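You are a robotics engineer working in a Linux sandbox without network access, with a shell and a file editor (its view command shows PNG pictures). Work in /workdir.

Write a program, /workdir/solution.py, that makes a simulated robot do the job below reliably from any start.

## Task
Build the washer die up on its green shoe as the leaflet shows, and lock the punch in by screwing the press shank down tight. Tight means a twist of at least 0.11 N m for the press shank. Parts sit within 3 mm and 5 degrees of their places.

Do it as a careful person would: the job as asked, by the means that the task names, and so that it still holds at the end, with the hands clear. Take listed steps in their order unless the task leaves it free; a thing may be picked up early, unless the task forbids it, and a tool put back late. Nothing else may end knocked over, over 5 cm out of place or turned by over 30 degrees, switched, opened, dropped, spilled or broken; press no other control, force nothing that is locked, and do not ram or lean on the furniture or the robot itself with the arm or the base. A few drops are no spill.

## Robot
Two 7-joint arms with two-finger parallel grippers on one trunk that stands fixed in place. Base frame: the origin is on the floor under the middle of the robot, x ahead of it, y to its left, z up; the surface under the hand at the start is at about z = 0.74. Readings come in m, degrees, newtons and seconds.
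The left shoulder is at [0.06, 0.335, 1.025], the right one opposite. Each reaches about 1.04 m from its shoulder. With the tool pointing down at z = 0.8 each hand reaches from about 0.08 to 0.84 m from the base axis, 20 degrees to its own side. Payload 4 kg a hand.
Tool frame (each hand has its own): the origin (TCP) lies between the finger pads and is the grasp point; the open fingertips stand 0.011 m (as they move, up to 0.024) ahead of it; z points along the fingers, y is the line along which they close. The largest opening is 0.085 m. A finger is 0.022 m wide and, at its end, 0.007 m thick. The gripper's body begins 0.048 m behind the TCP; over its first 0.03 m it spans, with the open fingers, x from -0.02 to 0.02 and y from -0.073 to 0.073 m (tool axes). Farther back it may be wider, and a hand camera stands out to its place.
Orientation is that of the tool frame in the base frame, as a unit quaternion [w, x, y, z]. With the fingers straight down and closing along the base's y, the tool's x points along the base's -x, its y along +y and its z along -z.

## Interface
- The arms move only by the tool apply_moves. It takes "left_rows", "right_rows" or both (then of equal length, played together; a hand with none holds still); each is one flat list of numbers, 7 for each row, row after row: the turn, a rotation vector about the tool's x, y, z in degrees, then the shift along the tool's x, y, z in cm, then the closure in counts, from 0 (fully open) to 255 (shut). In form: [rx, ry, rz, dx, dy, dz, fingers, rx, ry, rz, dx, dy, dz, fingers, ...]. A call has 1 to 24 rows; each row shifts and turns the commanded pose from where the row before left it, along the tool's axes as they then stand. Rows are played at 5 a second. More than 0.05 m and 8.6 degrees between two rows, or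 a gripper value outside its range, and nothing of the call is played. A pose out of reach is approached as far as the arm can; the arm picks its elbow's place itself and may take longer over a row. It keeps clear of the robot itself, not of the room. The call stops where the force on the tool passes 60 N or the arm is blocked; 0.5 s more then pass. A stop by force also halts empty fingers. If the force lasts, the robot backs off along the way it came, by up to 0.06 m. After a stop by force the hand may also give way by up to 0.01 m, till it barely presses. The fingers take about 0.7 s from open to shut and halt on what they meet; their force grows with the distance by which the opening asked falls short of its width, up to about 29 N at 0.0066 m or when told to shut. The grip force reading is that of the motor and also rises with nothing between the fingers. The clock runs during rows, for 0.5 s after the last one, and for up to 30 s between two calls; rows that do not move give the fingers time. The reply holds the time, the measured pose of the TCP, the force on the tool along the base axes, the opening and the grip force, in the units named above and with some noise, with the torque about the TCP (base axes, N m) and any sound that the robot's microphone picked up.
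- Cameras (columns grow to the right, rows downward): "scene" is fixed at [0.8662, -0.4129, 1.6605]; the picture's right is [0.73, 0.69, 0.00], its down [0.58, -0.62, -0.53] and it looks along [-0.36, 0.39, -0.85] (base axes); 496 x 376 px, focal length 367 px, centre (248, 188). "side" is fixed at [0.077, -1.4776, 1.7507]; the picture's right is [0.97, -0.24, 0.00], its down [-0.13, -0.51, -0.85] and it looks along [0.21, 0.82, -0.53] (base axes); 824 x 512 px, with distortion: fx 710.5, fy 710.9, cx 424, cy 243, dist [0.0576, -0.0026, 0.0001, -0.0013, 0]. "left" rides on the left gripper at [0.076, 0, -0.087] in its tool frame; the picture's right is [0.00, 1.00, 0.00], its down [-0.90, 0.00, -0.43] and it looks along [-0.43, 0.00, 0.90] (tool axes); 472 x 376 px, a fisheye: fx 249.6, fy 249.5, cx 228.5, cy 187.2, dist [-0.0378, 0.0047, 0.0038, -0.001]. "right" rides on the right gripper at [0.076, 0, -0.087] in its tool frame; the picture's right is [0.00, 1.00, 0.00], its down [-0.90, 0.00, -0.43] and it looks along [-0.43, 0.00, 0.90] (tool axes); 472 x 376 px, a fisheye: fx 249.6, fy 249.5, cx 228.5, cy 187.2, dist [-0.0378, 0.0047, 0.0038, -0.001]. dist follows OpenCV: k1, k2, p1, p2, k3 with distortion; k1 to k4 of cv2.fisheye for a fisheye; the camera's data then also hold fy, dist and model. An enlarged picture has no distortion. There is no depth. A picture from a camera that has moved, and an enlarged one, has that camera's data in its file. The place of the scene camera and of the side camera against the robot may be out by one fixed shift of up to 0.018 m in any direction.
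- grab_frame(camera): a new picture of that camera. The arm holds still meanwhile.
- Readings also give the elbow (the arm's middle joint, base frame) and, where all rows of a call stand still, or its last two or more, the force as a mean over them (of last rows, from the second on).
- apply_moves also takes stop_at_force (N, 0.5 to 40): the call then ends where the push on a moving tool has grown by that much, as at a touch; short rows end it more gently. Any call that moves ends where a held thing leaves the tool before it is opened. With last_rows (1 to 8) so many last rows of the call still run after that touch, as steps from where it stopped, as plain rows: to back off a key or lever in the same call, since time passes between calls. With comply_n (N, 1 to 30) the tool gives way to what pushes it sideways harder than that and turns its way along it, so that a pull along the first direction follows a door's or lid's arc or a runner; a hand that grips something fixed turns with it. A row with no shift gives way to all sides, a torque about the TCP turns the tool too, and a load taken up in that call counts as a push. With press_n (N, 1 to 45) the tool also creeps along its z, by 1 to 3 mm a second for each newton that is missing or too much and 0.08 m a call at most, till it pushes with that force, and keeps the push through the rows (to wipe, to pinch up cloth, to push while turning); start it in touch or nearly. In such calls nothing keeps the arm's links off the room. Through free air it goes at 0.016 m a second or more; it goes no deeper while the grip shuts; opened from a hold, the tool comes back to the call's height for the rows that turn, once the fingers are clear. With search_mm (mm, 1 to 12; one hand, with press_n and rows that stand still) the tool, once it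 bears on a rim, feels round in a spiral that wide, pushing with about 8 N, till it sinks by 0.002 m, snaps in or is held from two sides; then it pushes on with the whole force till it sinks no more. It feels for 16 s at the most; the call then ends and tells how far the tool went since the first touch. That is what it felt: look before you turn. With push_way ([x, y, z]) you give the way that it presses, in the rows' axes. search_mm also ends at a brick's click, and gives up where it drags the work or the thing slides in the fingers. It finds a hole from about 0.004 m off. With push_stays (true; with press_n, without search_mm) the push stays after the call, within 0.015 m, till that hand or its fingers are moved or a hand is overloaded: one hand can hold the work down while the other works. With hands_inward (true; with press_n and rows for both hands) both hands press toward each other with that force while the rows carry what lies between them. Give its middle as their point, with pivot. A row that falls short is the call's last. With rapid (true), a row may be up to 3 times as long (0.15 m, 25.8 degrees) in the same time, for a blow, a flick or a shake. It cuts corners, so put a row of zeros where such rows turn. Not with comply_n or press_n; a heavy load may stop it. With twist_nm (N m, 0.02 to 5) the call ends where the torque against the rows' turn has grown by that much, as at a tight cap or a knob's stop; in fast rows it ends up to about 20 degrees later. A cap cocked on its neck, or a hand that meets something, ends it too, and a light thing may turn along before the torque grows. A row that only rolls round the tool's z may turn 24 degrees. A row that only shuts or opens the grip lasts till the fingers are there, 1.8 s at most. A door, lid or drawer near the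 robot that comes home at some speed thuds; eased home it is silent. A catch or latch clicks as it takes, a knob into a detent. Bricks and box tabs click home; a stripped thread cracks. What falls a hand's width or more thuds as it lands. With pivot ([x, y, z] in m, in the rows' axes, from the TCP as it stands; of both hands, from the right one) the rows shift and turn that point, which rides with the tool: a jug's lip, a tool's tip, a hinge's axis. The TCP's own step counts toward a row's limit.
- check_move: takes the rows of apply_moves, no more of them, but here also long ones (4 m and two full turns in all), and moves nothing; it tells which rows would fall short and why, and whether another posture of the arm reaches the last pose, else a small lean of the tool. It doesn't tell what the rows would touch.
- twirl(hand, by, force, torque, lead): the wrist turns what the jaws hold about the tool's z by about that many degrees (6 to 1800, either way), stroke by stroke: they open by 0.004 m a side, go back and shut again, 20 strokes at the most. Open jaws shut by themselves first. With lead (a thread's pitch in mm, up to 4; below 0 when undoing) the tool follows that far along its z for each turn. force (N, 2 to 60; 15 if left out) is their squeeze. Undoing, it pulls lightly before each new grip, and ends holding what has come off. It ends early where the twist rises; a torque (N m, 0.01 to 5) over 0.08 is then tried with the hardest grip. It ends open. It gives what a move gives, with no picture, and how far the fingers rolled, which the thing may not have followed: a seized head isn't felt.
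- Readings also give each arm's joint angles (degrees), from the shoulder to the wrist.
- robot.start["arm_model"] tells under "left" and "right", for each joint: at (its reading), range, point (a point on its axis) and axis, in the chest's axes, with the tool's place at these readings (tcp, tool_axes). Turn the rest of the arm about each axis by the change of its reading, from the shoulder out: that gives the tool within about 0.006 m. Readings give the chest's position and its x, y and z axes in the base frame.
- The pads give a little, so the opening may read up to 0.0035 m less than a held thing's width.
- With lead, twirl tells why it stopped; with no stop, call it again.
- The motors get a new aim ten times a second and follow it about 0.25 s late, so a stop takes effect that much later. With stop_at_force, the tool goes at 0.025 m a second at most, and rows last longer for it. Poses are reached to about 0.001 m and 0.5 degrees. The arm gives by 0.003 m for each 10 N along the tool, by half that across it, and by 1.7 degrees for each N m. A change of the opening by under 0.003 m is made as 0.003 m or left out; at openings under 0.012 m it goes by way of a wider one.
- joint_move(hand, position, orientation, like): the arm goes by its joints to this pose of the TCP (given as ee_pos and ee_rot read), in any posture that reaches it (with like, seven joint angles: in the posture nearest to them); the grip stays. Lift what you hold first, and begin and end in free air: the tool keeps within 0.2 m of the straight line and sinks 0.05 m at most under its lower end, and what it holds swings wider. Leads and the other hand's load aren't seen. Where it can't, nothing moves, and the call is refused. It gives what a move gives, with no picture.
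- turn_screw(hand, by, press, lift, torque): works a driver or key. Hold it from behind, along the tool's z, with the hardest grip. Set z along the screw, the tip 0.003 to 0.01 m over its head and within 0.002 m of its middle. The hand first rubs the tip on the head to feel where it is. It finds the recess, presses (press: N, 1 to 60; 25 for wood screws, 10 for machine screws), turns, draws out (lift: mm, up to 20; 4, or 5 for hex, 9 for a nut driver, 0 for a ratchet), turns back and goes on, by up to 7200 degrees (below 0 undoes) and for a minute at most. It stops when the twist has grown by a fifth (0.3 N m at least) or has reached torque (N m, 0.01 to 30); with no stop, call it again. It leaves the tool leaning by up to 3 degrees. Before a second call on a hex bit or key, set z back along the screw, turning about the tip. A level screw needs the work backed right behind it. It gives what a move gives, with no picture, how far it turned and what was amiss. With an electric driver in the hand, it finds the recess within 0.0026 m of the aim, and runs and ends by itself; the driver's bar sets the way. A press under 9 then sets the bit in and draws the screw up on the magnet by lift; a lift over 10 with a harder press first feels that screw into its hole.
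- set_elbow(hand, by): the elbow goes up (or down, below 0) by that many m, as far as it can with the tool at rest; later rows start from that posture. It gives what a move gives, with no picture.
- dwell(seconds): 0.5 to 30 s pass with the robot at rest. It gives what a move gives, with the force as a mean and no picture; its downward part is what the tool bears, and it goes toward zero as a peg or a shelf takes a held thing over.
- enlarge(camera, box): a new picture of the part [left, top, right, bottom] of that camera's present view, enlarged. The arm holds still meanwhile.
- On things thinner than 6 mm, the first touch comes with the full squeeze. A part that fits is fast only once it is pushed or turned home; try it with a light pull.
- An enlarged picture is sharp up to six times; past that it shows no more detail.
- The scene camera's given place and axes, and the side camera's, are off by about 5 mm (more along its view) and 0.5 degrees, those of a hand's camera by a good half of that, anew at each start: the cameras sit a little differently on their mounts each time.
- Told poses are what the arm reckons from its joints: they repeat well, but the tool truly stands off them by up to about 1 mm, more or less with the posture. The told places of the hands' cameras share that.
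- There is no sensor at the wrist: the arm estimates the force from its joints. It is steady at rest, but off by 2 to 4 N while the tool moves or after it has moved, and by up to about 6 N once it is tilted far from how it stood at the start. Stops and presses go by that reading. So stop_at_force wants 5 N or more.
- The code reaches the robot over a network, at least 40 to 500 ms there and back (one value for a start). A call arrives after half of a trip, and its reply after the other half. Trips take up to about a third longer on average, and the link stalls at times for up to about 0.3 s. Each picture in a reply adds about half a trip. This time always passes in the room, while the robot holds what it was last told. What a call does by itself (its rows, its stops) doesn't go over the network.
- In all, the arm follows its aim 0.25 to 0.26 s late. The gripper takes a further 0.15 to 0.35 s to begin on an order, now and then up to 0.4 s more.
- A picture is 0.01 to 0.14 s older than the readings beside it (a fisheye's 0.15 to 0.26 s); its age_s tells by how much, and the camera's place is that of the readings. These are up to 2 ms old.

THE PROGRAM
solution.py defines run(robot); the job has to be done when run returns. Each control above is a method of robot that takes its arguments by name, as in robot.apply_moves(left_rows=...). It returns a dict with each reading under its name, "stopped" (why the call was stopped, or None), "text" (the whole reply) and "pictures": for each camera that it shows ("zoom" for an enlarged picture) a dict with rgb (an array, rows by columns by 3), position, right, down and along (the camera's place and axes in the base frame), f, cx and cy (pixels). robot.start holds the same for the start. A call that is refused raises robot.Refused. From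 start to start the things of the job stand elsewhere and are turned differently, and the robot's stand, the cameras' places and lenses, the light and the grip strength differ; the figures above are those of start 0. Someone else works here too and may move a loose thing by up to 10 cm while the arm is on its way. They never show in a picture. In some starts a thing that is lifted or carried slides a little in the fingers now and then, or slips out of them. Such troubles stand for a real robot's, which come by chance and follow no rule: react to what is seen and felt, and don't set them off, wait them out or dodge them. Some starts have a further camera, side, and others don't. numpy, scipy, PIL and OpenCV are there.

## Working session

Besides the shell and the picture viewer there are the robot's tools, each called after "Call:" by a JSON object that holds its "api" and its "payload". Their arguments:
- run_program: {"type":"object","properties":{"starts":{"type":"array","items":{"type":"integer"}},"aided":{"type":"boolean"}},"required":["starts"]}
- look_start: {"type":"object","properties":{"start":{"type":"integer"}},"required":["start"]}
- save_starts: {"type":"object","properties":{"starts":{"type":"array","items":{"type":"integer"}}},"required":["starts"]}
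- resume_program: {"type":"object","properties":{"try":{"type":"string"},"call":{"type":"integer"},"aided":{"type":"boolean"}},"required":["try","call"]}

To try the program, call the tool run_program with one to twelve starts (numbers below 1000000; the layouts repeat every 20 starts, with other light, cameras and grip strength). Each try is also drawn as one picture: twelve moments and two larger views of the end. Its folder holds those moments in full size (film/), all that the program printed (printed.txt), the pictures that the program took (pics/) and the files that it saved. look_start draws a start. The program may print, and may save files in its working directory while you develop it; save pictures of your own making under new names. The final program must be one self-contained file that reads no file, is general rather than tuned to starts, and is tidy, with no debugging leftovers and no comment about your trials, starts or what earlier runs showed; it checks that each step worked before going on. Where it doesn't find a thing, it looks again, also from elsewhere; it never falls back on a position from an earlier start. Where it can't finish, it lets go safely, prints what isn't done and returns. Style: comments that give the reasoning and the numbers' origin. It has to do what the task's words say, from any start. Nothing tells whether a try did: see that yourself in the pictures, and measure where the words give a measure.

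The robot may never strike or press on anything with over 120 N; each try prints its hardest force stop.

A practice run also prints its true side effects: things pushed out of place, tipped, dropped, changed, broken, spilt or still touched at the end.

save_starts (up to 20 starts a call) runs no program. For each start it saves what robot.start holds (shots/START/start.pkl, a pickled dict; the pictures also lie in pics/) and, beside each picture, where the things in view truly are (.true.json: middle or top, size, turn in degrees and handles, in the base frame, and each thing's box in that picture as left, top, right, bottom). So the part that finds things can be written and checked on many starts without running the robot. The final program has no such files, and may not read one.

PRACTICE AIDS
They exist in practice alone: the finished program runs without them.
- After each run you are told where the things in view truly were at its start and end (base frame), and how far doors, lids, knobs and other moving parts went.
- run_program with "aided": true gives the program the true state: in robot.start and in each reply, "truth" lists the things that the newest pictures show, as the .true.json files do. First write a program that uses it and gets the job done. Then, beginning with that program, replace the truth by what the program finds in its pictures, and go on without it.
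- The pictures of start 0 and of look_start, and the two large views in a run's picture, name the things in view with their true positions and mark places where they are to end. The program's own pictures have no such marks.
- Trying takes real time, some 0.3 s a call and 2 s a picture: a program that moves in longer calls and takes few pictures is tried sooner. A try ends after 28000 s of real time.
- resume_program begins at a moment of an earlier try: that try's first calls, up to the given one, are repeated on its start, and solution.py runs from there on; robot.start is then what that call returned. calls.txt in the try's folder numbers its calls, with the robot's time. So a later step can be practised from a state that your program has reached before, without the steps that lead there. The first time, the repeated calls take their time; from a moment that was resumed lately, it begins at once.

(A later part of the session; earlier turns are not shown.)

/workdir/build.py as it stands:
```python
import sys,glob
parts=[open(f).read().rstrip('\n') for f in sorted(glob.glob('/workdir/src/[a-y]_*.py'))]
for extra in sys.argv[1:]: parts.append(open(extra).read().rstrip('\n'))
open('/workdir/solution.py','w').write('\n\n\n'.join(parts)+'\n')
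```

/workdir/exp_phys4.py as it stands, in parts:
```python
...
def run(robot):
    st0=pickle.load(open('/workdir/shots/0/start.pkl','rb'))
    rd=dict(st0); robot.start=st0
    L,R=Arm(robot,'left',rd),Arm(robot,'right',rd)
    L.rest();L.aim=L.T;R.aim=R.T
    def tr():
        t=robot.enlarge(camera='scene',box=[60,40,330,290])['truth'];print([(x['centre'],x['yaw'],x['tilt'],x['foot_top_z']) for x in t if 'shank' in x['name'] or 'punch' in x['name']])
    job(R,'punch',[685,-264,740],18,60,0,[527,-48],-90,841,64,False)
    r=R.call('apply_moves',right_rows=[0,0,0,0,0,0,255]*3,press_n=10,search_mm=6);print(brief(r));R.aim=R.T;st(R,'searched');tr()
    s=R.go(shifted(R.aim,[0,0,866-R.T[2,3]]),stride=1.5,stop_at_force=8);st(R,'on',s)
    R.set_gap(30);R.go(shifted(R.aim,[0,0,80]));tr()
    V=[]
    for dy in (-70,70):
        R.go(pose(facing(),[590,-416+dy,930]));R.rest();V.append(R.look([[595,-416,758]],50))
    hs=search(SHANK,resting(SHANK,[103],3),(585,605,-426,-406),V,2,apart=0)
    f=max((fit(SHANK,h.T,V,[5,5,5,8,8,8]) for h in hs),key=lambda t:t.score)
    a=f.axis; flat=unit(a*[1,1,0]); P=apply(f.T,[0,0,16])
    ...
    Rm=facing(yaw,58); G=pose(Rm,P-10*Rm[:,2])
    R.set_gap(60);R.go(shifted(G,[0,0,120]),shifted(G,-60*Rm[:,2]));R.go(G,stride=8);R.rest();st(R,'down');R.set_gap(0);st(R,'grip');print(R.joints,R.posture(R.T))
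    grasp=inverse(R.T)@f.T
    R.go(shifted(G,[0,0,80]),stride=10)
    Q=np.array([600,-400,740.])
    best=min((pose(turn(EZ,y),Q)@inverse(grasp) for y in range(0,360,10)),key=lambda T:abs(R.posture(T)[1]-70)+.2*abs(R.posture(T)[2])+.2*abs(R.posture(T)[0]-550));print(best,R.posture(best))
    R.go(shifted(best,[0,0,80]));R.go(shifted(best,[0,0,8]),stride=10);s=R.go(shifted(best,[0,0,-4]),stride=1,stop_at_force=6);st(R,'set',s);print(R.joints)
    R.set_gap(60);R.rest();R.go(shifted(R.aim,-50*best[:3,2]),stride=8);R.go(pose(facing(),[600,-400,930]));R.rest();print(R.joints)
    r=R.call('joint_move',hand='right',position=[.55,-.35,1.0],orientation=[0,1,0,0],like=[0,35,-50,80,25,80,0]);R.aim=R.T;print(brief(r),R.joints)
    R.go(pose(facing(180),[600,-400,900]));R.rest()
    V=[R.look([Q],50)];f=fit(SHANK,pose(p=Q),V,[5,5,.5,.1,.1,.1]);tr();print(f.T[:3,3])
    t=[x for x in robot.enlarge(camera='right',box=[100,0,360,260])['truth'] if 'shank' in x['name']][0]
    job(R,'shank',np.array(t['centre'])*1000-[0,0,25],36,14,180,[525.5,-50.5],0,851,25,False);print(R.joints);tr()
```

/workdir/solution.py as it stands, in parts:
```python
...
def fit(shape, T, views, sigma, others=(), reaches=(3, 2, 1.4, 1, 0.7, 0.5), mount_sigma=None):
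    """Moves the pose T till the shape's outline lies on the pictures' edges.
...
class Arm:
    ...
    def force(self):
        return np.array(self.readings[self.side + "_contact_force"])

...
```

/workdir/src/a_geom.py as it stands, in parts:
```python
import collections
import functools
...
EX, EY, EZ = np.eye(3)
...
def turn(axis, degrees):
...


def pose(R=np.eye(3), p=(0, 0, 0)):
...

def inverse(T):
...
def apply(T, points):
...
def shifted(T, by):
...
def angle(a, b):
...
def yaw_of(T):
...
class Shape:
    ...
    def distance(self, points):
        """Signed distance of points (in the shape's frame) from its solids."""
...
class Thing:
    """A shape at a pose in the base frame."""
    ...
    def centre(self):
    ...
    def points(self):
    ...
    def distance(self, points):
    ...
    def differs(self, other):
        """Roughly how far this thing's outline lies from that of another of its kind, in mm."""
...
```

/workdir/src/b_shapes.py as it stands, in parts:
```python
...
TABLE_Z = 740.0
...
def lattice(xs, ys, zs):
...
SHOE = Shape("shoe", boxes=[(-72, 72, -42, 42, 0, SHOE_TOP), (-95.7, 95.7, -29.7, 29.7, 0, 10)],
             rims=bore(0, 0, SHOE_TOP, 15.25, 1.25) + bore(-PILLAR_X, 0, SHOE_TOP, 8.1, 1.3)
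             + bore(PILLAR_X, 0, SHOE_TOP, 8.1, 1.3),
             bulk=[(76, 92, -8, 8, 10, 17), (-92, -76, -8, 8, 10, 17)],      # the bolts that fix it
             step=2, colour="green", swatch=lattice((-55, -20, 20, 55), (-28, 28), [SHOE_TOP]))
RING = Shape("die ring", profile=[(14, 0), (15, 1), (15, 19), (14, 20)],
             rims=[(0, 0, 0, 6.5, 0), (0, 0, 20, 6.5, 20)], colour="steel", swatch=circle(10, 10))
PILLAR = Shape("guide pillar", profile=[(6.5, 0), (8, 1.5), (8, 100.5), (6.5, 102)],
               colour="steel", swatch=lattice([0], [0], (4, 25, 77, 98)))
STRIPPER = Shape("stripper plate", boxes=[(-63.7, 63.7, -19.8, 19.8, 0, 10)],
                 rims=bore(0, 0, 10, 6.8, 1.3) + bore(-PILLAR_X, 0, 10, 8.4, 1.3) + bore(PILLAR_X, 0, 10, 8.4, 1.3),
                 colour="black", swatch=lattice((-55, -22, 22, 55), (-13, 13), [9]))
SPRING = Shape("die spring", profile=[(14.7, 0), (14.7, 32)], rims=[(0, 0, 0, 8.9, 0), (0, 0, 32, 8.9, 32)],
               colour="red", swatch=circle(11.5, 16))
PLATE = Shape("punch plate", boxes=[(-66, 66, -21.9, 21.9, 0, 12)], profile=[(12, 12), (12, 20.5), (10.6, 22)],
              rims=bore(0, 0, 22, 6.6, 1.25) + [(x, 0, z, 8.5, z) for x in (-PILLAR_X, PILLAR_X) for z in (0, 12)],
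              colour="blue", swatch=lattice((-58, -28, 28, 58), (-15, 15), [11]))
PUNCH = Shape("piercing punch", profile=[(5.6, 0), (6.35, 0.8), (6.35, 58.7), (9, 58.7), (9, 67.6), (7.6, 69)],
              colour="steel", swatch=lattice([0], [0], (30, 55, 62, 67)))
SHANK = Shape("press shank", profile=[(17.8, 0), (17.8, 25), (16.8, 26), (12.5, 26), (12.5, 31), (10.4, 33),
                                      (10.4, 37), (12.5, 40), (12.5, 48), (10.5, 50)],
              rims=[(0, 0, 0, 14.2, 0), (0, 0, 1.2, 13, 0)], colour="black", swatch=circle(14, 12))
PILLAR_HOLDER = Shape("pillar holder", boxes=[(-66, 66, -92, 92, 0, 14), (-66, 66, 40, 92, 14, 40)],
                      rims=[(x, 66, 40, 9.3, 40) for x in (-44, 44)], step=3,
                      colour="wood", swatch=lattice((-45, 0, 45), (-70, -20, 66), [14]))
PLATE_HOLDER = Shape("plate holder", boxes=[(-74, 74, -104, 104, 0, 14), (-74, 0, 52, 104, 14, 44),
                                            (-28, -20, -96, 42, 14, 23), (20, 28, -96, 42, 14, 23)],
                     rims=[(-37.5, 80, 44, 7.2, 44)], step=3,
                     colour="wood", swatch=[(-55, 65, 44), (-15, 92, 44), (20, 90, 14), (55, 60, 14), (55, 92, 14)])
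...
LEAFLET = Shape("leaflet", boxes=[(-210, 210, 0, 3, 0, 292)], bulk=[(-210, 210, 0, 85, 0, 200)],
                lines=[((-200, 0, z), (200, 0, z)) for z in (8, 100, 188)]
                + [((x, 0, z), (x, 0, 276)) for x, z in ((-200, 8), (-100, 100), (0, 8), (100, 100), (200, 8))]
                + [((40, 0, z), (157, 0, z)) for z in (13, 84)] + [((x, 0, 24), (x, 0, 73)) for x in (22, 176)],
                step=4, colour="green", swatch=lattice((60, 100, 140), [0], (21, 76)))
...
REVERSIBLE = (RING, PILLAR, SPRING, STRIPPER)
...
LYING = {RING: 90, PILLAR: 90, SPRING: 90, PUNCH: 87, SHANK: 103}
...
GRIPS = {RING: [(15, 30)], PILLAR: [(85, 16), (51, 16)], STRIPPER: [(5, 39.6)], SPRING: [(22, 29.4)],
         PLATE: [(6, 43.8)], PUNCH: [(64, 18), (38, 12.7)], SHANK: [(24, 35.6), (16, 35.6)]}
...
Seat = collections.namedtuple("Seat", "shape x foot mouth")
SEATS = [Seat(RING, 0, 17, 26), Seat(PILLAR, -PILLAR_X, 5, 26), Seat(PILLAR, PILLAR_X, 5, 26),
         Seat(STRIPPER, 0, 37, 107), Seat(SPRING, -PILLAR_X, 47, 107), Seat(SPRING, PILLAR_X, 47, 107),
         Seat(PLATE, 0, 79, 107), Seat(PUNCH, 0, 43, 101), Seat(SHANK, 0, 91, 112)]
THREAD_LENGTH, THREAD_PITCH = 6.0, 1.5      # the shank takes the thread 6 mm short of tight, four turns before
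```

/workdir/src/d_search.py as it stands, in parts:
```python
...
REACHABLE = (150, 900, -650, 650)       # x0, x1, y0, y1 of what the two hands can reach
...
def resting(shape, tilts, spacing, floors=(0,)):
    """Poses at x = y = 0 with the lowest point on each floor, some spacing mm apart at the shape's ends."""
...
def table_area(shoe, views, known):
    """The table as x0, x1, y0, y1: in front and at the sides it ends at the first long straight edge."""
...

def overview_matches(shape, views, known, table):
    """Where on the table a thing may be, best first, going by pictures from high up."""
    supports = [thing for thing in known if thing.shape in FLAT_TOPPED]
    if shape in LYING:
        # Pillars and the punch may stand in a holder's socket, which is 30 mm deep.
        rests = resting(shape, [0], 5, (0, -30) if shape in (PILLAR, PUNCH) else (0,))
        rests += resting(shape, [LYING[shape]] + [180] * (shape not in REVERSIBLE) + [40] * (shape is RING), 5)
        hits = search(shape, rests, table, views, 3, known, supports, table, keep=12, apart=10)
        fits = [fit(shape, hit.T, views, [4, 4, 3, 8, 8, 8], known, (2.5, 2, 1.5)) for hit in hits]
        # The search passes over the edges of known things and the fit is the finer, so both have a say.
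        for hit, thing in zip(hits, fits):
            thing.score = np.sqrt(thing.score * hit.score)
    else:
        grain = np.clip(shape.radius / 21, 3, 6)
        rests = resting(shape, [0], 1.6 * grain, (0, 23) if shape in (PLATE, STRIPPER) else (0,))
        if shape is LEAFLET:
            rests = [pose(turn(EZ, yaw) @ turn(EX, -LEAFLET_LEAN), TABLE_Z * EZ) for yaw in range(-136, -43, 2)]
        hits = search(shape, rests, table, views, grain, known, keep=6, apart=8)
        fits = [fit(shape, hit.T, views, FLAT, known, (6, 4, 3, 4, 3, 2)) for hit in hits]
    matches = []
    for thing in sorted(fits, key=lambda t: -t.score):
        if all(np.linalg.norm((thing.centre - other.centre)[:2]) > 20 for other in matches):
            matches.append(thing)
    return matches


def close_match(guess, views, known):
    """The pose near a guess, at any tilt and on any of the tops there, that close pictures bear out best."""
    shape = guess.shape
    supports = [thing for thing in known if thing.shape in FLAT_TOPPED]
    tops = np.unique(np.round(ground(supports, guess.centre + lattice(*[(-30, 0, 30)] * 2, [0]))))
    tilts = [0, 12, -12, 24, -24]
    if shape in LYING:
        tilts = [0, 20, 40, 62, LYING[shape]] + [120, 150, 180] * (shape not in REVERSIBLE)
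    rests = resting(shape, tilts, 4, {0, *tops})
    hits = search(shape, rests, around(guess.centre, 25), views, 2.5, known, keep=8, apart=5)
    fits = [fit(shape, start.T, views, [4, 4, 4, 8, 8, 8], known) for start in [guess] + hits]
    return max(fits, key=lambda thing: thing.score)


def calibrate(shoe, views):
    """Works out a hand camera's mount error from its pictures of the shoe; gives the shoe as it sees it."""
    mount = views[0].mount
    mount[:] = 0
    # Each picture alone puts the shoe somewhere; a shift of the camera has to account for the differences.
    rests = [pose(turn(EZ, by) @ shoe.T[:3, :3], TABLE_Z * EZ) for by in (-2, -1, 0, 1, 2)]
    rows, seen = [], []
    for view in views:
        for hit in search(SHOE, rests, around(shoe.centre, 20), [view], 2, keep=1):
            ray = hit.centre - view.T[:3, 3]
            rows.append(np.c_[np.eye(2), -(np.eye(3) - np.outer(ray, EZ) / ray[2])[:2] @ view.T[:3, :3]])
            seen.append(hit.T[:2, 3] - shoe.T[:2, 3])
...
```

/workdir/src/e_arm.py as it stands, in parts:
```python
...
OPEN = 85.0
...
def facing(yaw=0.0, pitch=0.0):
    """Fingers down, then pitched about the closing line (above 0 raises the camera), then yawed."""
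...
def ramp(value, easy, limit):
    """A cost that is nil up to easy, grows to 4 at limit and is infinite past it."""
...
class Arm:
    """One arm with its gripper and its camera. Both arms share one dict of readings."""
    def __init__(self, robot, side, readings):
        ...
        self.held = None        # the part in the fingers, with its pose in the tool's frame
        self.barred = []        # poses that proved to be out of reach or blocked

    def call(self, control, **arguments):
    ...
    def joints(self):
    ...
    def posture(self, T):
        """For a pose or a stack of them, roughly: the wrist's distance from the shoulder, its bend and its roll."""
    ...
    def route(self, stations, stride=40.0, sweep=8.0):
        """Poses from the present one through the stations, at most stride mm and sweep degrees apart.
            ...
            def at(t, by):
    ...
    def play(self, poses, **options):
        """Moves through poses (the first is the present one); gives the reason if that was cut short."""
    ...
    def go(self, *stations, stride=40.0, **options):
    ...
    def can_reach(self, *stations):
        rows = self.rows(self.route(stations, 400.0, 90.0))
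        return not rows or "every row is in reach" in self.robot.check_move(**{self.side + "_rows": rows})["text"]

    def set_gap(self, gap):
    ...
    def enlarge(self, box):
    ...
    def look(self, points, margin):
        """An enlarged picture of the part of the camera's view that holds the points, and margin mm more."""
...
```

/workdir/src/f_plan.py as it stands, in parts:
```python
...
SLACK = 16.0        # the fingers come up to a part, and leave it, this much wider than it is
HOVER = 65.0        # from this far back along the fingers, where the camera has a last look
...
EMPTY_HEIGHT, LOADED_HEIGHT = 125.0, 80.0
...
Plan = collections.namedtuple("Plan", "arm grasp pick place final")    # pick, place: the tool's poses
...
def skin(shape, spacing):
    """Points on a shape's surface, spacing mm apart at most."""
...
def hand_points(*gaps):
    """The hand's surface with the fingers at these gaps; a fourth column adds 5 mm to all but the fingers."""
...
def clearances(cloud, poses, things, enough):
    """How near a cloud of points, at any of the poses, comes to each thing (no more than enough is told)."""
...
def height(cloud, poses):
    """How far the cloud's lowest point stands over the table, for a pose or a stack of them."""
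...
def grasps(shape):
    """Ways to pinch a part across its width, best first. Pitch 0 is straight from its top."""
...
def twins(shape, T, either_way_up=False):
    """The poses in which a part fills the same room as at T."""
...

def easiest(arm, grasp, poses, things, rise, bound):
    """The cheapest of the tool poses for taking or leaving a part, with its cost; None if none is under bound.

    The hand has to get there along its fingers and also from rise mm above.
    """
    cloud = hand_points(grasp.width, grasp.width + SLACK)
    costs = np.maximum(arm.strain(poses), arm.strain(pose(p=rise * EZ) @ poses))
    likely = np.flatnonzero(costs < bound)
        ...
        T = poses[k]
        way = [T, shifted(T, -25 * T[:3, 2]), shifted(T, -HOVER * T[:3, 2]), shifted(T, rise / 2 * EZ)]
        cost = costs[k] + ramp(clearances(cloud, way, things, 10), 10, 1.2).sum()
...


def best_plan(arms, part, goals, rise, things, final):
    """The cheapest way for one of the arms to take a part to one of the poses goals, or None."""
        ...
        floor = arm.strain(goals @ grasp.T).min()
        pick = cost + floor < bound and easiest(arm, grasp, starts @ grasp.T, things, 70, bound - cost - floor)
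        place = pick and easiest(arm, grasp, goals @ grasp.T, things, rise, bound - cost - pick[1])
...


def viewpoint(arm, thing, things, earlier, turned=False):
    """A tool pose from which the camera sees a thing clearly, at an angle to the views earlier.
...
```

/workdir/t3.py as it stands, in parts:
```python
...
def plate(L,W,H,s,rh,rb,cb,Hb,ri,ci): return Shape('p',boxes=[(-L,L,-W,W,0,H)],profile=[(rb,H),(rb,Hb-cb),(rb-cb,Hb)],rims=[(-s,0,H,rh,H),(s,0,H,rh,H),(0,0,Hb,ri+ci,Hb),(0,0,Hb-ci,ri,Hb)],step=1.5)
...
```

```bash
cd /workdir && python3 - <<'E'
def sub(f,a,b,n=1):
    s=open(f).read(); assert s.count(a)>=1,(f,a); open(f,'w').write(s.replace(a,b,n))
f='/workdir/src/f_plan.py'
sub(f,"def easiest(arm, grasp, poses, things, rise, bound):","def easiest(arm, grasp, poses, things, bound):")
sub(f,"also from rise mm above.","also from 100 mm above.")
sub(f,"pose(p=rise * EZ)","pose(p=100 * EZ)")
sub(f,"shifted(T, rise / 2 * EZ)","shifted(T, 50 * EZ)")
sub(f,"goals, rise, things, final","goals, things, final")
sub(f,"things, 70, bound","things, bound")
sub(f,"things, rise, bound","things, bound")
f='/workdir/src/b_shapes.py'
sub(f,"Seat(SHANK, 0, 91, 112)","Seat(SHANK, 0, 97, 112)")
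sub(f,"THREAD_LENGTH, THREAD_PITCH = 6.0, 1.5      # the shank takes the thread 6 mm short of tight, four turns before","THREAD_LENGTH, THREAD_PITCH = 6.0, 1.5      # from that seat the shank screws down on to the plate")
f='/workdir/src/d_search.py'
sub(f,"def close_match(guess, views, known):","def close_match(guesses, views, known):")
sub(f,'"""The pose near a guess, at any tilt and on any of the tops there, that close pictures bear out best."""\n    shape = guess.shape','"""The pose that close pictures bear out best: a guess, or any tilt on any of the tops near the first."""\n    guess, shape = guesses[0], guesses[0].shape')
sub(f,"for start in [guess] + hits]","for start in guesses + hits]")
open(f,'a').write('''

def match_in_hand(held, tool, view, known):
    """Where a part sits in the fingers now. The pads let it slide along them and turn between them, no more."""
    axes, pinch = tool[:3, :3], pose(p=15 * EZ)
    best, best_mark = held, -np.inf
    for x, z, by in itertools.product((0, -4, 4), (0, -4, 4, 8, 12), (0, -10, 10)):
        start = tool @ pinch @ pose(turn(EY, by), (x, 0, z)) @ inverse(pinch) @ held.T
        found = fit(held.shape, start, [view], [1, 0.2, 2, 0.3, 3, 0.3], known, (2, 1.4, 1, 0.7), axes)
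        found = Thing(held.shape, inverse(tool) @ found.T, found.score)
        mark = found.score - 0.006 * np.linalg.norm(found.points() - held.points(), axis=1).max()
        if mark > best_mark:
            best, best_mark = found, mark
    return best
''')
E
cat > src/g_job.py <<'E'
# ---------------------------------------------------------------- the job

TORQUE = 0.22       # N m: twice what is asked, and well under the 0.6 at which the pads slip on the knurl
SURE = 0.3          # close pictures bear out over 0.4 of a part's outline, and under 0.25 of a false match's


class Mishap(Exception):
    """A step went wrong, so the part has to be looked for and tried again."""


class Stuck(Exception):
    """The job can't go on."""


class Job:
    def __init__(self, robot):
        readings = dict(robot.start)
        self.arms = [Arm(robot, side, readings) for side in ("left", "right")]
        self.shoe, self.table = None, REACHABLE
        self.built = []     # the parts in their seats
        self.loose = []     # all else that has been seen: the other parts, the holders and the leaflet
        self.seat = SEATS[0]
        self.surveys = 0

    @property
    def things(self):
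        return [thing for thing in [self.shoe] + self.built + self.loose if thing]

    def seated(self):
        """The part now due, as it is to sit."""
        return Thing(self.seat.shape, self.shoe.T @ pose(p=(self.seat.x, 0, self.seat.foot)))

    def is_seated(self, part):
        # Two thirds of what the task allows, as the pictures err as well.
        off = part.centre - self.seated().centre
        if part.shape is SHANK:
            off[2] -= np.clip(off[2], -THREAD_LENGTH, 0)
        tilt = angle(part.axis, EZ)
        return np.abs(off).max() < 2.2 and (min(tilt, 180 - tilt) if part.shape in REVERSIBLE else tilt) < 4

    # ------------------------------------------------ getting about

    def move(self, arm, *stations, **options):
        why = arm.go(*stations, **options)
        self.check_hold(arm)
        if why:
            raise Mishap(why)

    def check_hold(self, arm):
        if arm.held and arm.gap < arm.grasp.width - 6:
            self.fallen, arm.held = Thing(arm.held.shape, arm.T @ arm.held.T), None
            raise Mishap("the part slipped out of the fingers")

    def fly(self, arm, goal):
        """Takes a hand up, across at the lowest height that clears everything by 12 mm, and down to goal."""
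        cloud = hand_points(round(arm.gap))
        if arm.held:
            part = apply(arm.held.T, skin(arm.held.shape, 8))
            cloud = np.vstack([cloud, np.c_[part, np.zeros(len(part))]])
        for level in np.arange(LOADED_HEIGHT if arm.held else EMPTY_HEIGHT, 360, 15):
            ends = [shifted(T, max(0, level - height(cloud, T)) * EZ) for T in (arm.aim, goal)]
            across = arm.route(ends, 20)[len(arm.route(ends[:1], 20)) - 1:]
            if clearances(cloud, across, self.things, 12).min() >= 12:
                return self.move(arm, *ends, goal, stride=25 if arm.held else 40)
        raise Mishap("there is no clear way")

    def park(self, arm):
        if np.linalg.norm(arm.aim[:3, 3] - arm.home[:3, 3]) > 20:
            with contextlib.suppress(Mishap):
                self.fly(arm, arm.home)
        self.untangle(arm)

    def untangle(self, arm):
        """Routes are planned for the elbow up and the wrist bent its usual way; this gets the arm back to that."""
        if np.abs(arm.joints - arm.easy_joints)[[2, 4, 5]].max() > 75:
            arm.go(shifted(arm.aim, max(0, 1020 - arm.aim[2, 3]) * EZ))
            x, y, z, w = Rotation.from_matrix(arm.home[:3, :3]).as_quat()
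            with contextlib.suppress(arm.robot.Refused):
                arm.call("joint_move", hand=arm.side, position=(arm.home[:3, 3] / 1000).tolist(),
                         orientation=[w, x, y, z], like=[*arm.easy_joints[:6].tolist(), 130.0 * arm.sign])
            arm.aim = arm.T

    def make_way(self, arm):
        for other in self.arms:
            if other is not arm:
                self.park(other)

    # ------------------------------------------------ looking

    def survey(self):
        """Pictures of all the table from 0.4 m up; each survey takes them from other places."""
        ahead, aside = ((0, 0), (-50, 70), (40, -50))[self.surveys % 3]
        self.surveys += 1
        views = []
        for arm in self.arms:
            self.make_way(arm)
            arm.set_gap(OPEN)
            for x, y, pitch in ((410, 130, 0), (620, 130, -8), (620, 390, -8), (410, 390, 0)):
                with contextlib.suppress(Mishap):
                    self.fly(arm, pose(facing(0, pitch), [x + ahead, arm.sign * (y + aside), 1070]))
                views.append(arm.enlarge([114, 10, 344, 240]))      # the widest part clear of the fingers
        return views

    def look_at(self, arm, thing, count, earlier=(), turned=False):
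        """The views earlier and up to count more, close up and from different sides."""
        views, others = list(earlier), [other for other in self.things if other is not thing]
        self.make_way(arm)
        for _ in range(count + 4):
            T = viewpoint(arm, thing, others, views, turned) if len(views) < len(earlier) + count else None
            if T is None:
                break
            try:
                if not arm.can_reach(T):
                    raise Mishap("out of reach")
                self.fly(arm, T)
                views.append(arm.look(thing.points(), 30))
            except Mishap:
                arm.barred.append(T)
        return views

    def examine(self, guess):
        """Looks closely where a part may be; notes it and gives it if it is there."""
        guesses = [guess]
        if guess.shape is self.seat.shape and np.linalg.norm((guess.centre - self.seated().centre)[:2]) < 40:
            guesses.append(self.seated())
        arm = min(self.arms, key=lambda a: np.linalg.norm(a.shoulder - guess.centre)
                  + np.linalg.norm(a.aim[:3, 3] - guess.centre) / 2)
        views = []
        for _ in range(2):
            views = self.look_at(arm, guess, 2, views)
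            if not views:
                break
            part = close_match(guesses, views, self.things)
            if part.score > SURE:
                self.loose.append(part)
                return part
            if part.score < 0.6 * SURE:
                break
            guesses.append(part)

    def find_shoe(self, views):
        """Finds the shoe and, on it, the errors of the hand cameras' mounts."""
        for shape, least in ((SHOE, 0.3), (LEAFLET, 0.2)):
            self.loose += [m for m in overview_matches(shape, views, self.loose, REACHABLE)[:1] if m.score > least]
        for shoe in [thing for thing in self.loose if thing.shape is SHOE]:
            for arm in self.arms[::-1]:
                close = []
                for count in (5, 3):
                    close = self.look_at(arm, shoe, count, close, turned=True)
                    arm.shoe = calibrate(shoe, close) if close else Thing(SHOE, shoe.T, 0)
                    if arm.shoe.score > 0.5:
                        break
            if all(arm.shoe.score > 0.4 for arm in self.arms):
                self.shoe = self.arms[0].shoe
        self.loose = []

    def missing(self, shape):
        wanted = max(1, sum(seat.shape is shape for seat in SEATS))
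        return wanted > sum(thing.shape is shape for thing in self.things)

    def take_stock(self):
        """Looks over all the table: forgets what has gone from its place, and finds what is missing."""
        views = self.survey()
        if not self.shoe:
            self.find_shoe(views)
            if not self.shoe:
                return
        self.loose = [thing for thing in self.loose if still_there(thing, views, self.things)]
        for shape in (LEAFLET, PLATE, STRIPPER, PLATE_HOLDER, PILLAR_HOLDER):
            if self.missing(shape):
                self.loose += [m for m in overview_matches(shape, views, self.things, self.table)[:1] if m.score > 0.25]
        self.table = table_area(self.shoe, views, self.things)
        # From high up one small part is easily taken for another, so each match is a lead to be looked at.
        # What the first round finds no longer misleads the second, which also searches past the table's edge.
        followed = []
        for area, shape in itertools.product((self.table, REACHABLE), (SPRING, PUNCH, PILLAR, SHANK, RING)):
            for lead in overview_matches(shape, views, self.things, area)[:4] if self.missing(shape) else ():
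                if self.missing(shape) and all(lead.differs(old) > 15 for old in followed if old.shape is shape):
                    followed.append(lead)
                    self.examine(lead)

    def find(self):
        """The loose part of the kind now due that lies nearest to its seat."""
        for looks_left in range(3, -1, -1):
            parts = [thing for thing in self.loose if thing.shape is self.seat.shape]
            if parts:
                return min(parts, key=lambda part: np.linalg.norm(part.centre - self.seated().centre))
            if looks_left:
                self.take_stock()
        raise Stuck(f"the {self.seat.shape.name if self.shoe else 'shoe'} can't be found")

    # ------------------------------------------------ handling

    def free_spots(self, part):
        """A few places on the table with room round them, from which one arm can serve the seat."""
        x0, x1, y0, y1 = np.add(self.table, (60, -60, 60, -60))
        spots = lattice(np.arange(x0, x1, 20), np.arange(y0, y1, 20), [TABLE_Z + 10])
        room = np.min([thing.distance(spots) for thing in self.things], 0)
        costs = ramp(room, 120, part.shape.radius + 15) + np.linalg.norm(spots - part.centre, axis=1) / 150
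        seat = self.seated().centre
        costs += np.min([sum(ramp(np.linalg.norm((at - arm.shoulder)[..., :2], axis=-1), 520, 715) for at in (spots, seat))
                         + ramp(np.linalg.norm((spots - arm.shoulder)[:, :2], axis=1), 420, 250) for arm in self.arms], 0)
        chosen = []
        while len(chosen) < 4 and costs.min() < np.inf:
            chosen.append(spots[costs.argmin()] * [1, 1, 0])
            costs[np.linalg.norm((spots - chosen[-1])[:, :2], axis=1) < 70] = np.inf
        return chosen

    def resting_places(self, part, tilt):
        """Poses of a part at that tilt on the free spots."""
        shape = part.shape
        rest = resting(shape, [tilt], 999)[0]
        return np.array([pose(turn(EZ, yaw), spot) @ rest @ pose(turn(EZ, spin))
                         for spot in self.free_spots(part) for yaw in range(0, 360, 15)
                         for spin in ((0, 180) if tilt else (0,))]).reshape(-1, 4, 4)

    def plan(self, part):
        """Straight to the seat if that can be done; else stood up, or at least laid, on a free spot first."""
        tilts = [0] + [LYING[part.shape]] * (part.shape in LYING) if part.shape in LYING else [0]
        for tilt in [None] + tilts:
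            goals = twins(part.shape, self.seated().T) if tilt is None else self.resting_places(part, tilt)
            for _ in range(12 if len(goals) else 0):
                plan = best_plan(self.arms, part, goals, self.things, tilt is None)
                if not plan:
                    break
                self.make_way(plan.arm)
                over_pick, over_place = (shifted(T, 70 * EZ) for T in (plan.pick, plan.place))
                if not plan.arm.can_reach(over_pick, plan.pick):
                    plan.arm.barred.append(plan.pick)
                elif not plan.arm.can_reach(over_pick, over_place, plan.place):
                    plan.arm.barred.append(plan.place)
                else:
                    return plan
        raise Mishap(f"there is no way to take hold of the {part.shape.name}")

    def pick(self, plan, part):
        arm, grasp = plan.arm, plan.grasp
        arm.set_gap(grasp.width + SLACK)
        self.fly(arm, shifted(plan.pick, -HOVER * plan.pick[:3, 2]))
        # One picture can't tell height or tilt, so these stay much as they were seen from two sides.
        seen = fit(part.shape, part.T, [arm.look(part.points(), 12)], [2, 2, 0.4, 0.5, 0.5, 2], self.things)
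        if seen.score < 0.8 * SURE or seen.differs(part) > 8:
            raise Mishap(f"the {part.shape.name} is no longer where it was")
        tool = seen.T @ inverse(part.T) @ plan.pick
        self.move(arm, shifted(tool, -30 * tool[:3, 2]), stride=12)
        if arm.go(tool, stride=4, stop_at_force=8) and np.linalg.norm(arm.T[:3, 3] - tool[:3, 3]) > 2.5:
            arm.barred.append(plan.pick)
            raise Mishap("the hand met something")
        arm.set_gap(0)
        # The pads give, so the gap reads up to 3.5 mm under the width.
        if not -5 < arm.gap - grasp.width < 2:
            raise Mishap(f"the fingers shut to {arm.gap:.0f} mm on a part {grasp.width:.0f} mm wide")
        arm.held, arm.grasp = Thing(part.shape, inverse(grasp.T)), grasp
        self.move(arm, shifted(arm.aim, 40 * EZ), stride=6)

    def put(self, plan):
        """Lowers the held part into its seat or on to its spot, and lets go once it is down."""
        arm = plan.arm
        goal, depth = plan.place @ inverse(plan.grasp.T), 0
        if plan.final:
            goal, depth = arm.shoe.T @ inverse(self.shoe.T) @ goal, self.seat.mouth - self.seat.foot
        self.fly(arm, shifted(goal @ inverse(arm.held.T), (depth + 25) * EZ))
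        for _ in range(3):
            view = arm.look(apply(arm.T, arm.held.points()), 15)
            seen = match_in_hand(arm.held, arm.T, view, self.things)
            if seen.score > 0.8 * SURE:
                arm.held = seen
            tool = goal @ inverse(arm.held.T)
            self.move(arm, shifted(tool, (depth + 20) * EZ), shifted(tool, (depth + 5) * EZ), stride=6)
            # At 1.5 mm a row the stop's delay adds some 6 N. The aim is 2.5 mm too deep, to be sure of touching.
            arm.go(shifted(tool, -2.5 * EZ), stride=1.5 if plan.final else 1, stop_at_force=8 if plan.final else 6)
            self.check_hold(arm)
            if plan.final and arm.T[2, 3] - tool[2, 3] > 2:
                arm.play([arm.aim] * 4, press_n=10, search_mm=5, push_way=(-arm.aim[2, :3]).tolist())
                self.check_hold(arm)
            if not plan.final or arm.T[2, 3] - tool[2, 3] < 3:
                return self.let_go(arm)
            self.move(arm, shifted(arm.aim, (tool[2, 3] + depth + 25 - arm.aim[2, 3]) * EZ), stride=4)
        raise Mishap(f"the {arm.held.shape.name} won't go in")

    def let_go(self, arm):
        arm.held = None
        arm.set_gap(max(arm.grasp.width, arm.gap) + SLACK)
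        arm.go(shifted(arm.aim, -HOVER * arm.aim[:3, 2]), stride=10)

    def put_aside(self, arm):
        """Gets a part out of the hand without dropping it; gives where it should be now."""
        part = Thing(arm.held.shape, arm.T @ arm.held.T)
        for tilt in [0] + [LYING[part.shape]] * (part.shape in LYING) if part.shape in LYING else [0]:
            goals = self.resting_places(part, tilt)
            place = len(goals) and easiest(arm, arm.grasp, goals @ arm.grasp.T, self.things, np.inf)
            if place and arm.held:
                with contextlib.suppress(Mishap):
                    self.put(Plan(arm, arm.grasp, None, place[0], False))
                    return Thing(part.shape, place[0] @ inverse(arm.grasp.T))
        if arm.held:
            # No spot could be reached, so it goes down on whatever is below.
            arm.go(shifted(arm.aim, (TABLE_Z - arm.aim[2, 3]) * EZ), stride=2, stop_at_force=6)
            part = Thing(part.shape, arm.T @ arm.held.T)
            self.let_go(arm)
        return part

    def shift(self, part):
        """One try at getting a part to its seat, or ready for it; gives where to look for it afterwards."""
        self.fallen, ends = None, [part]
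        try:
            plan = self.plan(part)
            ends.append(Thing(part.shape, plan.place @ inverse(plan.grasp.T)))
            try:
                self.pick(plan, part)
            finally:
                self.loose.remove(part)
            self.put(plan)
            return ends[1]
        except Mishap as mishap:
            print(f"Trying again: {mishap}.")
        if part in self.loose:
            self.loose.remove(part)
        for arm in self.arms:
            if arm.held:
                ends.insert(0, self.put_aside(arm))
            elif arm.closure == 255:
                arm.set_gap(GRIPS[part.shape][0][1] + SLACK)
        if not self.fallen:
            return ends[0]
        below = shifted(self.fallen.T, (TABLE_Z - self.fallen.points()[:, 2].min()) * EZ)
        near = [end for end in ends if np.linalg.norm((end.centre - self.fallen.centre)[:2]) < 25]
        return near[0] if near else Thing(part.shape, below)

    def fit_part(self, seat):
        self.seat = seat
        for _ in range(10):
            part = self.find()
            if self.is_seated(part):
                self.loose.remove(part)
                self.built.append(self.seated())
                return
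            guess = self.shift(part)
            for arm in self.arms:
                self.untangle(arm)
            # What has gone from one place may be in the way at another, so it is found before anything else.
            if not self.examine(guess):
                self.take_stock()
        raise Stuck(f"the {seat.shape.name} could not be fitted")

    def tighten(self):
        """Screws the shank down till the twist is reached, and sees that it then stands on the plate."""
        grasp = next(grasp for grasp in grasps(SHANK) if grasp.fits)
        shank = self.built.pop()
        for _ in range(3):
            poses = twins(SHANK, shank.T) @ grasp.T
            ways = [(arm, easiest(arm, grasp, poses, self.things, np.inf)) for arm in self.arms]
            arm, (tool, _) = min([way for way in ways if way[1]], key=lambda way: way[1][1] - 3 * (way[0].side == "right"))
            tool = arm.shoe.T @ inverse(self.shoe.T) @ tool
            self.make_way(arm)
            arm.grasp = grasp
            arm.set_gap(grasp.width + SLACK)
            self.fly(arm, shifted(tool, 45 * EZ))
            self.move(arm, tool, stride=4, stop_at_force=8)
            tight = False
            for _ in range(4):
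                reply = arm.call("twirl", hand=arm.side, by=720, force=20, torque=TORQUE, lead=THREAD_PITCH)
                tight = "torque" in (reply["stopped"] or "")
                if tight or tool[2, 3] - arm.T[2, 3] > THREAD_LENGTH + 2:
                    break
            arm.aim = arm.T
            self.let_go(arm)
            seen = self.examine(shank)
            if seen:
                self.loose.remove(seen)
                sunk = self.seated().T[2, 3] - seen.T[2, 3]
                if tight and sunk > THREAD_LENGTH - 1.5:
                    self.built.append(seen)
                    return
                shank = Thing(SHANK, shifted(self.seated().T, -np.clip(sunk, 0, THREAD_LENGTH) * EZ))
        raise Stuck("the press shank could not be screwed down tight")

    def clear(self):
        for arm in self.arms:
            if arm.held:
                self.put_aside(arm)
        for arm in self.arms:
            self.park(arm)


def run(robot):
    job = Job(robot)
    try:
        for seat in SEATS:
            job.fit_part(seat)
        job.tighten()
        print("The washer die is built up and its press shank is tight.")
    except (Stuck, Mishap, robot.Refused) as why:
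        undone = [f"fitting the {seat.shape.name}" for seat in SEATS[len(job.built):]]
        print(f"Stopped, as {why}. Not done: {', '.join(undone + ['tightening the press shank'])}.")
    job.clear()
E
cat >> src/d_search.py <<'E'


def still_there(thing, views, known):
    found = fit(thing.shape, thing.T, views, [1.5, 1.5, 0.5, 1, 1, 1], known, (2, 1.5))
    return found.score > 0.25 and found.differs(thing) < 5 + thing.shape.step
E
sed -i 's/^import collections$/import collections\nimport contextlib/' src/a_geom.py
sed -i 's/        self.held = None        # the part in the fingers, with its pose in the tool.s frame/&\n        self.grasp = None       # how it was taken/' src/e_arm.py
cat > hooks.py <<'E'
# dev only: logging wrappers
import pickle,time,traceback
np.set_printoptions(precision=1,suppress=True,linewidth=190)
LOG=[];TR={};CTX={}
def P(*a): print(f'[{CTX.get("t",0):6.1f}]',*a,flush=True)
def vdict(v): return dict(rgb=v.rgb,told=v.told,f=v.f,c=v.c,mount=v.mount.copy(),screens=[(round(2*t.shape.boxes[0,1,0]),t.T) for t in v.screens])
def tl(ts): return [(t.shape.name,t.T,t.score) for t in ts]
def terr(th):
    c=[t for t in CTX.get('truth') or [] if t['name']==th.shape.name]
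    if not c: return 'no truth'
    t=min(c,key=lambda t:np.linalg.norm(np.array(t['centre'])*1000-th.centre))
    return f"err {th.centre-np.array(t['centre'])*1000} true tilt {t['tilt']}"
def desc(th): return f"{th.shape.name} at {th.centre} tilt {angle(th.axis,EZ):.1f} score {th.score:.2f} {terr(th)}" if th else 'None'
class Spy:
    def __init__(s,r): s.r=r;s.start=r.start;s.Refused=r.Refused
    def __getattr__(s,n):
        def f(**k):
            r=getattr(s.r,n)(**k)
            if 'time_s' in r: CTX['t']=r['time_s']
            if n=='enlarge': CTX['truth']=r.get('truth')
            if n=='check_move':
                if 'every row is in reach' not in r['text']: P('   check:',r['text'][:230].replace('\n',' '))
            elif r.get('stopped') or n in('twirl','joint_move') or 'search_mm' in k:
                h=k.get('hand') or ('left' if 'left_rows' in k else 'right')
                extra=[l for l in r['text'].split('\n') if not l.startswith(('left_','right_','chest','time_s'))]
                P('   ',n,h,np.array(r[h+'_ee_pos'])*1000,'F',np.array(r[h+'_contact_force']),' '.join(extra)[:260])
            elif 'sound' in r.get('text','') : P('    sound',[l for l in r['text'].split('\n') if 'sound' in l])
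            return r
        return f
def wrap(name):
    def deco(g):
        old=globals()[name]; globals()[name]=lambda *a,**k:g(old,*a,**k)
    return deco
def wrapm(name):
    def deco(g):
        old=getattr(Job,name); setattr(Job,name,lambda *a,**k:g(old,*a,**k))
    return deco
@wrap('close_match')
def _(old,guesses,views,known):
    t=time.process_time();r=old(guesses,views,known);P(f'  close({len(views)}) {desc(r)} from {guesses[0].centre} {time.process_time()-t:.0f}s')
    LOG.append(dict(tag='close',t=CTX['t'],guesses=tl(guesses),views=[vdict(v) for v in views],known=tl(known),r=tl([r]),truth=CTX.get('truth')));return r
@wrap('match_in_hand')
def _(old,held,tool,view,known):
    r=old(held,tool,view,known);d=r.centre-held.centre
    P(f'  inhand d {d} ang {np.degrees(Rotation.from_matrix(r.T[:3,:3]@held.T[:3,:3].T).as_rotvec())} {desc(Thing(r.shape,tool@r.T,r.score))}')
    LOG.append(dict(tag='hand',t=CTX['t'],held=tl([held]),tool=tool,views=[vdict(view)],known=tl(known),r=tl([r]),truth=CTX.get('truth')));return r
@wrap('fit')
def _(old,shape,T,views,sigma,*a,**k):
    r=old(shape,T,views,sigma,*a,**k)
    if CTX.get('pick'):
        P(f'  hover d {r.T[:3,3]-T[:3,3]} {desc(r)}');LOG.append(dict(tag='hover',t=CTX['t'],guesses=[(shape.name,T,1)],views=[vdict(v) for v in views],known=tl(a[0]),r=tl([r]),truth=CTX.get('truth')))
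    return r
@wrap('calibrate')
def _(old,shoe,views):
    r=old(shoe,views);P(f'calib({len(views)}) {r.T[:3,3]} yaw {yaw_of(r.T):.2f} score {r.score:.2f} mount {views[0].mount[:3]} {np.degrees(views[0].mount[3:])}')
    LOG.append(dict(tag='calib',t=CTX['t'],guesses=tl([shoe]),views=[vdict(v) for v in views],known=[],r=tl([r])));return r
@wrap('overview_matches')
def _(old,shape,views,known,table):
    t=time.process_time();r=old(shape,views,known,table);P(f' overview {shape.name}:',*[f'{x.centre.round()} {x.score:.2f}' for x in r[:3]],f'{time.process_time()-t:.0f}s');return r
@wrap('still_there')
def _(old,th,views,known):
    r=old(th,views,known)
    if not r: P(' gone:',th.shape.name,th.centre)
    return r
@wrapm('survey')
def _(old,s):
    P('SURVEY');r=old(s);LOG.append(dict(tag='survey',t=CTX['t'],views=[vdict(v) for v in r],known=tl(s.things),r=[]));return r
@wrapm('plan')
def _(old,s,part):
    t=time.process_time();r=old(s,part);g=r.grasp;a=r.arm
    P(f"PLAN {part.shape.name} {a.side} final={r.final} pitch {g.pitch} w {g.width} cost {g.cost:.1f} pick {r.pick[:3,3]} lean {angle(r.pick[:3,2],-EZ):.0f} {np.array(a.posture(r.pick)).round()} place {r.place[:3,3]} lean {angle(r.place[:3,2],-EZ):.0f} {np.array(a.posture(r.place)).round()} {time.process_time()-t:.0f}s");return r
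@wrapm('pick')
def _(old,s,plan,part):
    CTX['pick']=True
    try: return old(s,plan,part)
    finally: CTX['pick']=False;P(f'  picked gap {plan.arm.gap:.1f} joints {plan.arm.joints.round()}')
@wrapm('let_go')
def _(old,s,arm):
    P(f'  let go: foot {(arm.T@arm.held.T)[:3,3] if arm.held else None} F {np.array(arm.readings[arm.side+"_contact_force"])} joints {arm.joints.round()}');return old(s,arm)
_run=run
def run(robot):
    t=time.process_time()
    try: _run(Spy(robot))
    except Exception: print(traceback.format_exc())
    print(f'END t={CTX["t"]:.0f} cpu={time.process_time()-t:.0f}')
    for l in LOG:
        for v in l['views']: v['rgb']=cv2.imencode('.png',v['rgb'])[1]
    pickle.dump(LOG,open('log.pkl','wb'))
E
python3 build.py hooks.py && python3 -c "
import ast;ast.parse(open('/workdir/solution.py').read())"; python3 -m pyflakes solution.py 2>&1 | head; df -h /workdir | tail -1
```

```text
python3.13: No module named pyflakes
/dev/vda        252G  2.4G   79G   3% /
```

Call:
{"api": "run_program", "payload": {"starts": [0], "aided": true}}

```text
start 0: the program ran to its end; ended at 379 s after 202 calls; force stops 0; side effects: none; picture: runs/017_start0/film.png
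truly, at the start (base frame, m): guide pillar middle [0.662, 0.232, 0.801], turned -123.0 degrees; die spring middle [0.603, -0.044, 0.756], turned 11.0 degrees; guide pillar middle [0.614, 0.158, 0.801], turned -123.0 degrees; die spring middle [0.657, 0.063, 0.756], turned -88.0 degrees; die ring middle [0.392, 0.186, 0.75], turned 41.0 degrees; stripper plate middle [0.423, -0.229, 0.768], turned -100.0 degrees; punch plate middle [0.494, -0.241, 0.774], turned -100.0 degrees; piercing punch middle [0.685, -0.264, 0.774], turned -111.0 degrees; press shank middle [0.595, -0.416, 0.758], turned -109.0 degrees; plate holder middle [0.494, -0.241, 0.762], turned -100.0 degrees; pillar holder middle [0.583, 0.231, 0.76], turned -123.0 degrees
truly, at the end (base frame, m): guide pillar middle [0.662, 0.232, 0.801], turned -123.0 degrees; die spring middle [0.603, -0.044, 0.756], turned 11.0 degrees; guide pillar middle [0.614, 0.158, 0.801], turned -123.0 degrees; die spring middle [0.657, 0.063, 0.756], turned -88.0 degrees; die ring middle [0.392, 0.186, 0.75], turned 41.0 degrees; stripper plate middle [0.423, -0.229, 0.768], turned -100.0 degrees; punch plate middle [0.494, -0.241, 0.774], turned -100.0 degrees; piercing punch middle [0.685, -0.264, 0.774], turned -111.0 degrees; press shank middle [0.595, -0.416, 0.758], turned -109.0 degrees; plate holder middle [0.494, -0.241, 0.762], turned -100.0 degrees; pillar holder middle [0.583, 0.231, 0.76], turned -123.0 degrees
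1s
[ 219.8]  overview die ring: [392. 186. 749.] 0.67 [ 393. -227.  767.] 0.35 [ 387. -262.  768.] 0.33 4s
[ 236.6]   close(2) die ring at [391.8 186.8 749.9] tilt 0.8 score 0.67 err [-0.2  0.8 -0.1] true tilt 0 from [392.4 186.5 748.8] 1s
Trying again: there is no way to take hold of the die ring.
[ 250.5]   close(2) die ring at [391.7 186.7 750. ] tilt 0.6 score 0.68 err [-0.3  0.7 -0. ] true tilt 0 from [391.8 186.8 749.9] 1s
Trying again: there is no way to take hold of the die ring.
[ 263.5]   close(2) die ring at [391.8 186.6 749.7] tilt 0.7 score 0.66 err [-0.2  0.6 -0.3] true tilt 0 from [391.7 186.7 750. ] 1s
Trying again: there is no way to take hold of the die ring.
[ 277.1]   close(2) die ring at [391.9 186.8 749.8] tilt 0.4 score 0.68 err [-0.1  0.8 -0.2] true tilt 0 from [391.8 186.6 749.7] 1s
Trying again: there is no way to take hold of the die ring.
[ 291.2]   close(2) die ring at [391.7 186.8 750.1] tilt 0.2 score 0.68 err [-0.3  0.8  0.1] true tilt 0 from [391.9 186.8 749.8] 1s
Trying again: there is no way to take hold of the die ring.
[ 306.1]   close(2) die ring at [391.8 186.9 750.2] tilt 0.4 score 0.68 err [-0.2  0.9  0.2] true tilt 0 from [391.7 186.8 750.1] 1s
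Trying again: there is no way to take hold of the die ring.
[ 319.6]   close(2) die ring at [391.8 186.8 750. ] tilt 0.2 score 0.69 err [-0.2  0.8  0. ] true tilt 0 from [391.8 186.9 750.2] 1s
Trying again: there is no way to take hold of the die ring.
[ 332.7]   close(2) die ring at [391.7 187.  749.8] tilt 0.4 score 0.69 err [-0.3  1.  -0.2] true tilt 0 from [391.8 186.8 750. ] 1s
Trying again: there is no way to take hold of the die ring.
[ 346.2]   close(2) die ring at [391.8 186.8 749.4] tilt 0.5 score 0.68 err [-0.2  0.8 -0.6] true tilt 0 from [391.7 187.  749.8] 1s
Trying again: there is no way to take hold of the die ring.
[ 360.4]   close(2) die ring at [391.7 186.8 750.1] tilt 0.0 score 0.68 err [-0.3  0.8  0.1] true tilt 0 from [391.8 186.8 749.4] 1s
Trying again: there is no way to take hold of the die ring.
[ 375.1]   close(2) die ring at [391.8 186.7 750. ] tilt 0.7 score 0.67 err [-0.2  0.7  0. ] true tilt 0 from [391.7 186.8 750.1] 1s
Stopped, as the die ring could not be fitted. Not done: fitting the die ring, fitting the guide pillar, fitting the guide pillar, fitting the stripper plate, fitting the die spring, fitting the die spring, fitting the punch plate, fitting the piercing punch, fitting the press shank, tightening the press shank.
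END t=379 cpu=135
```

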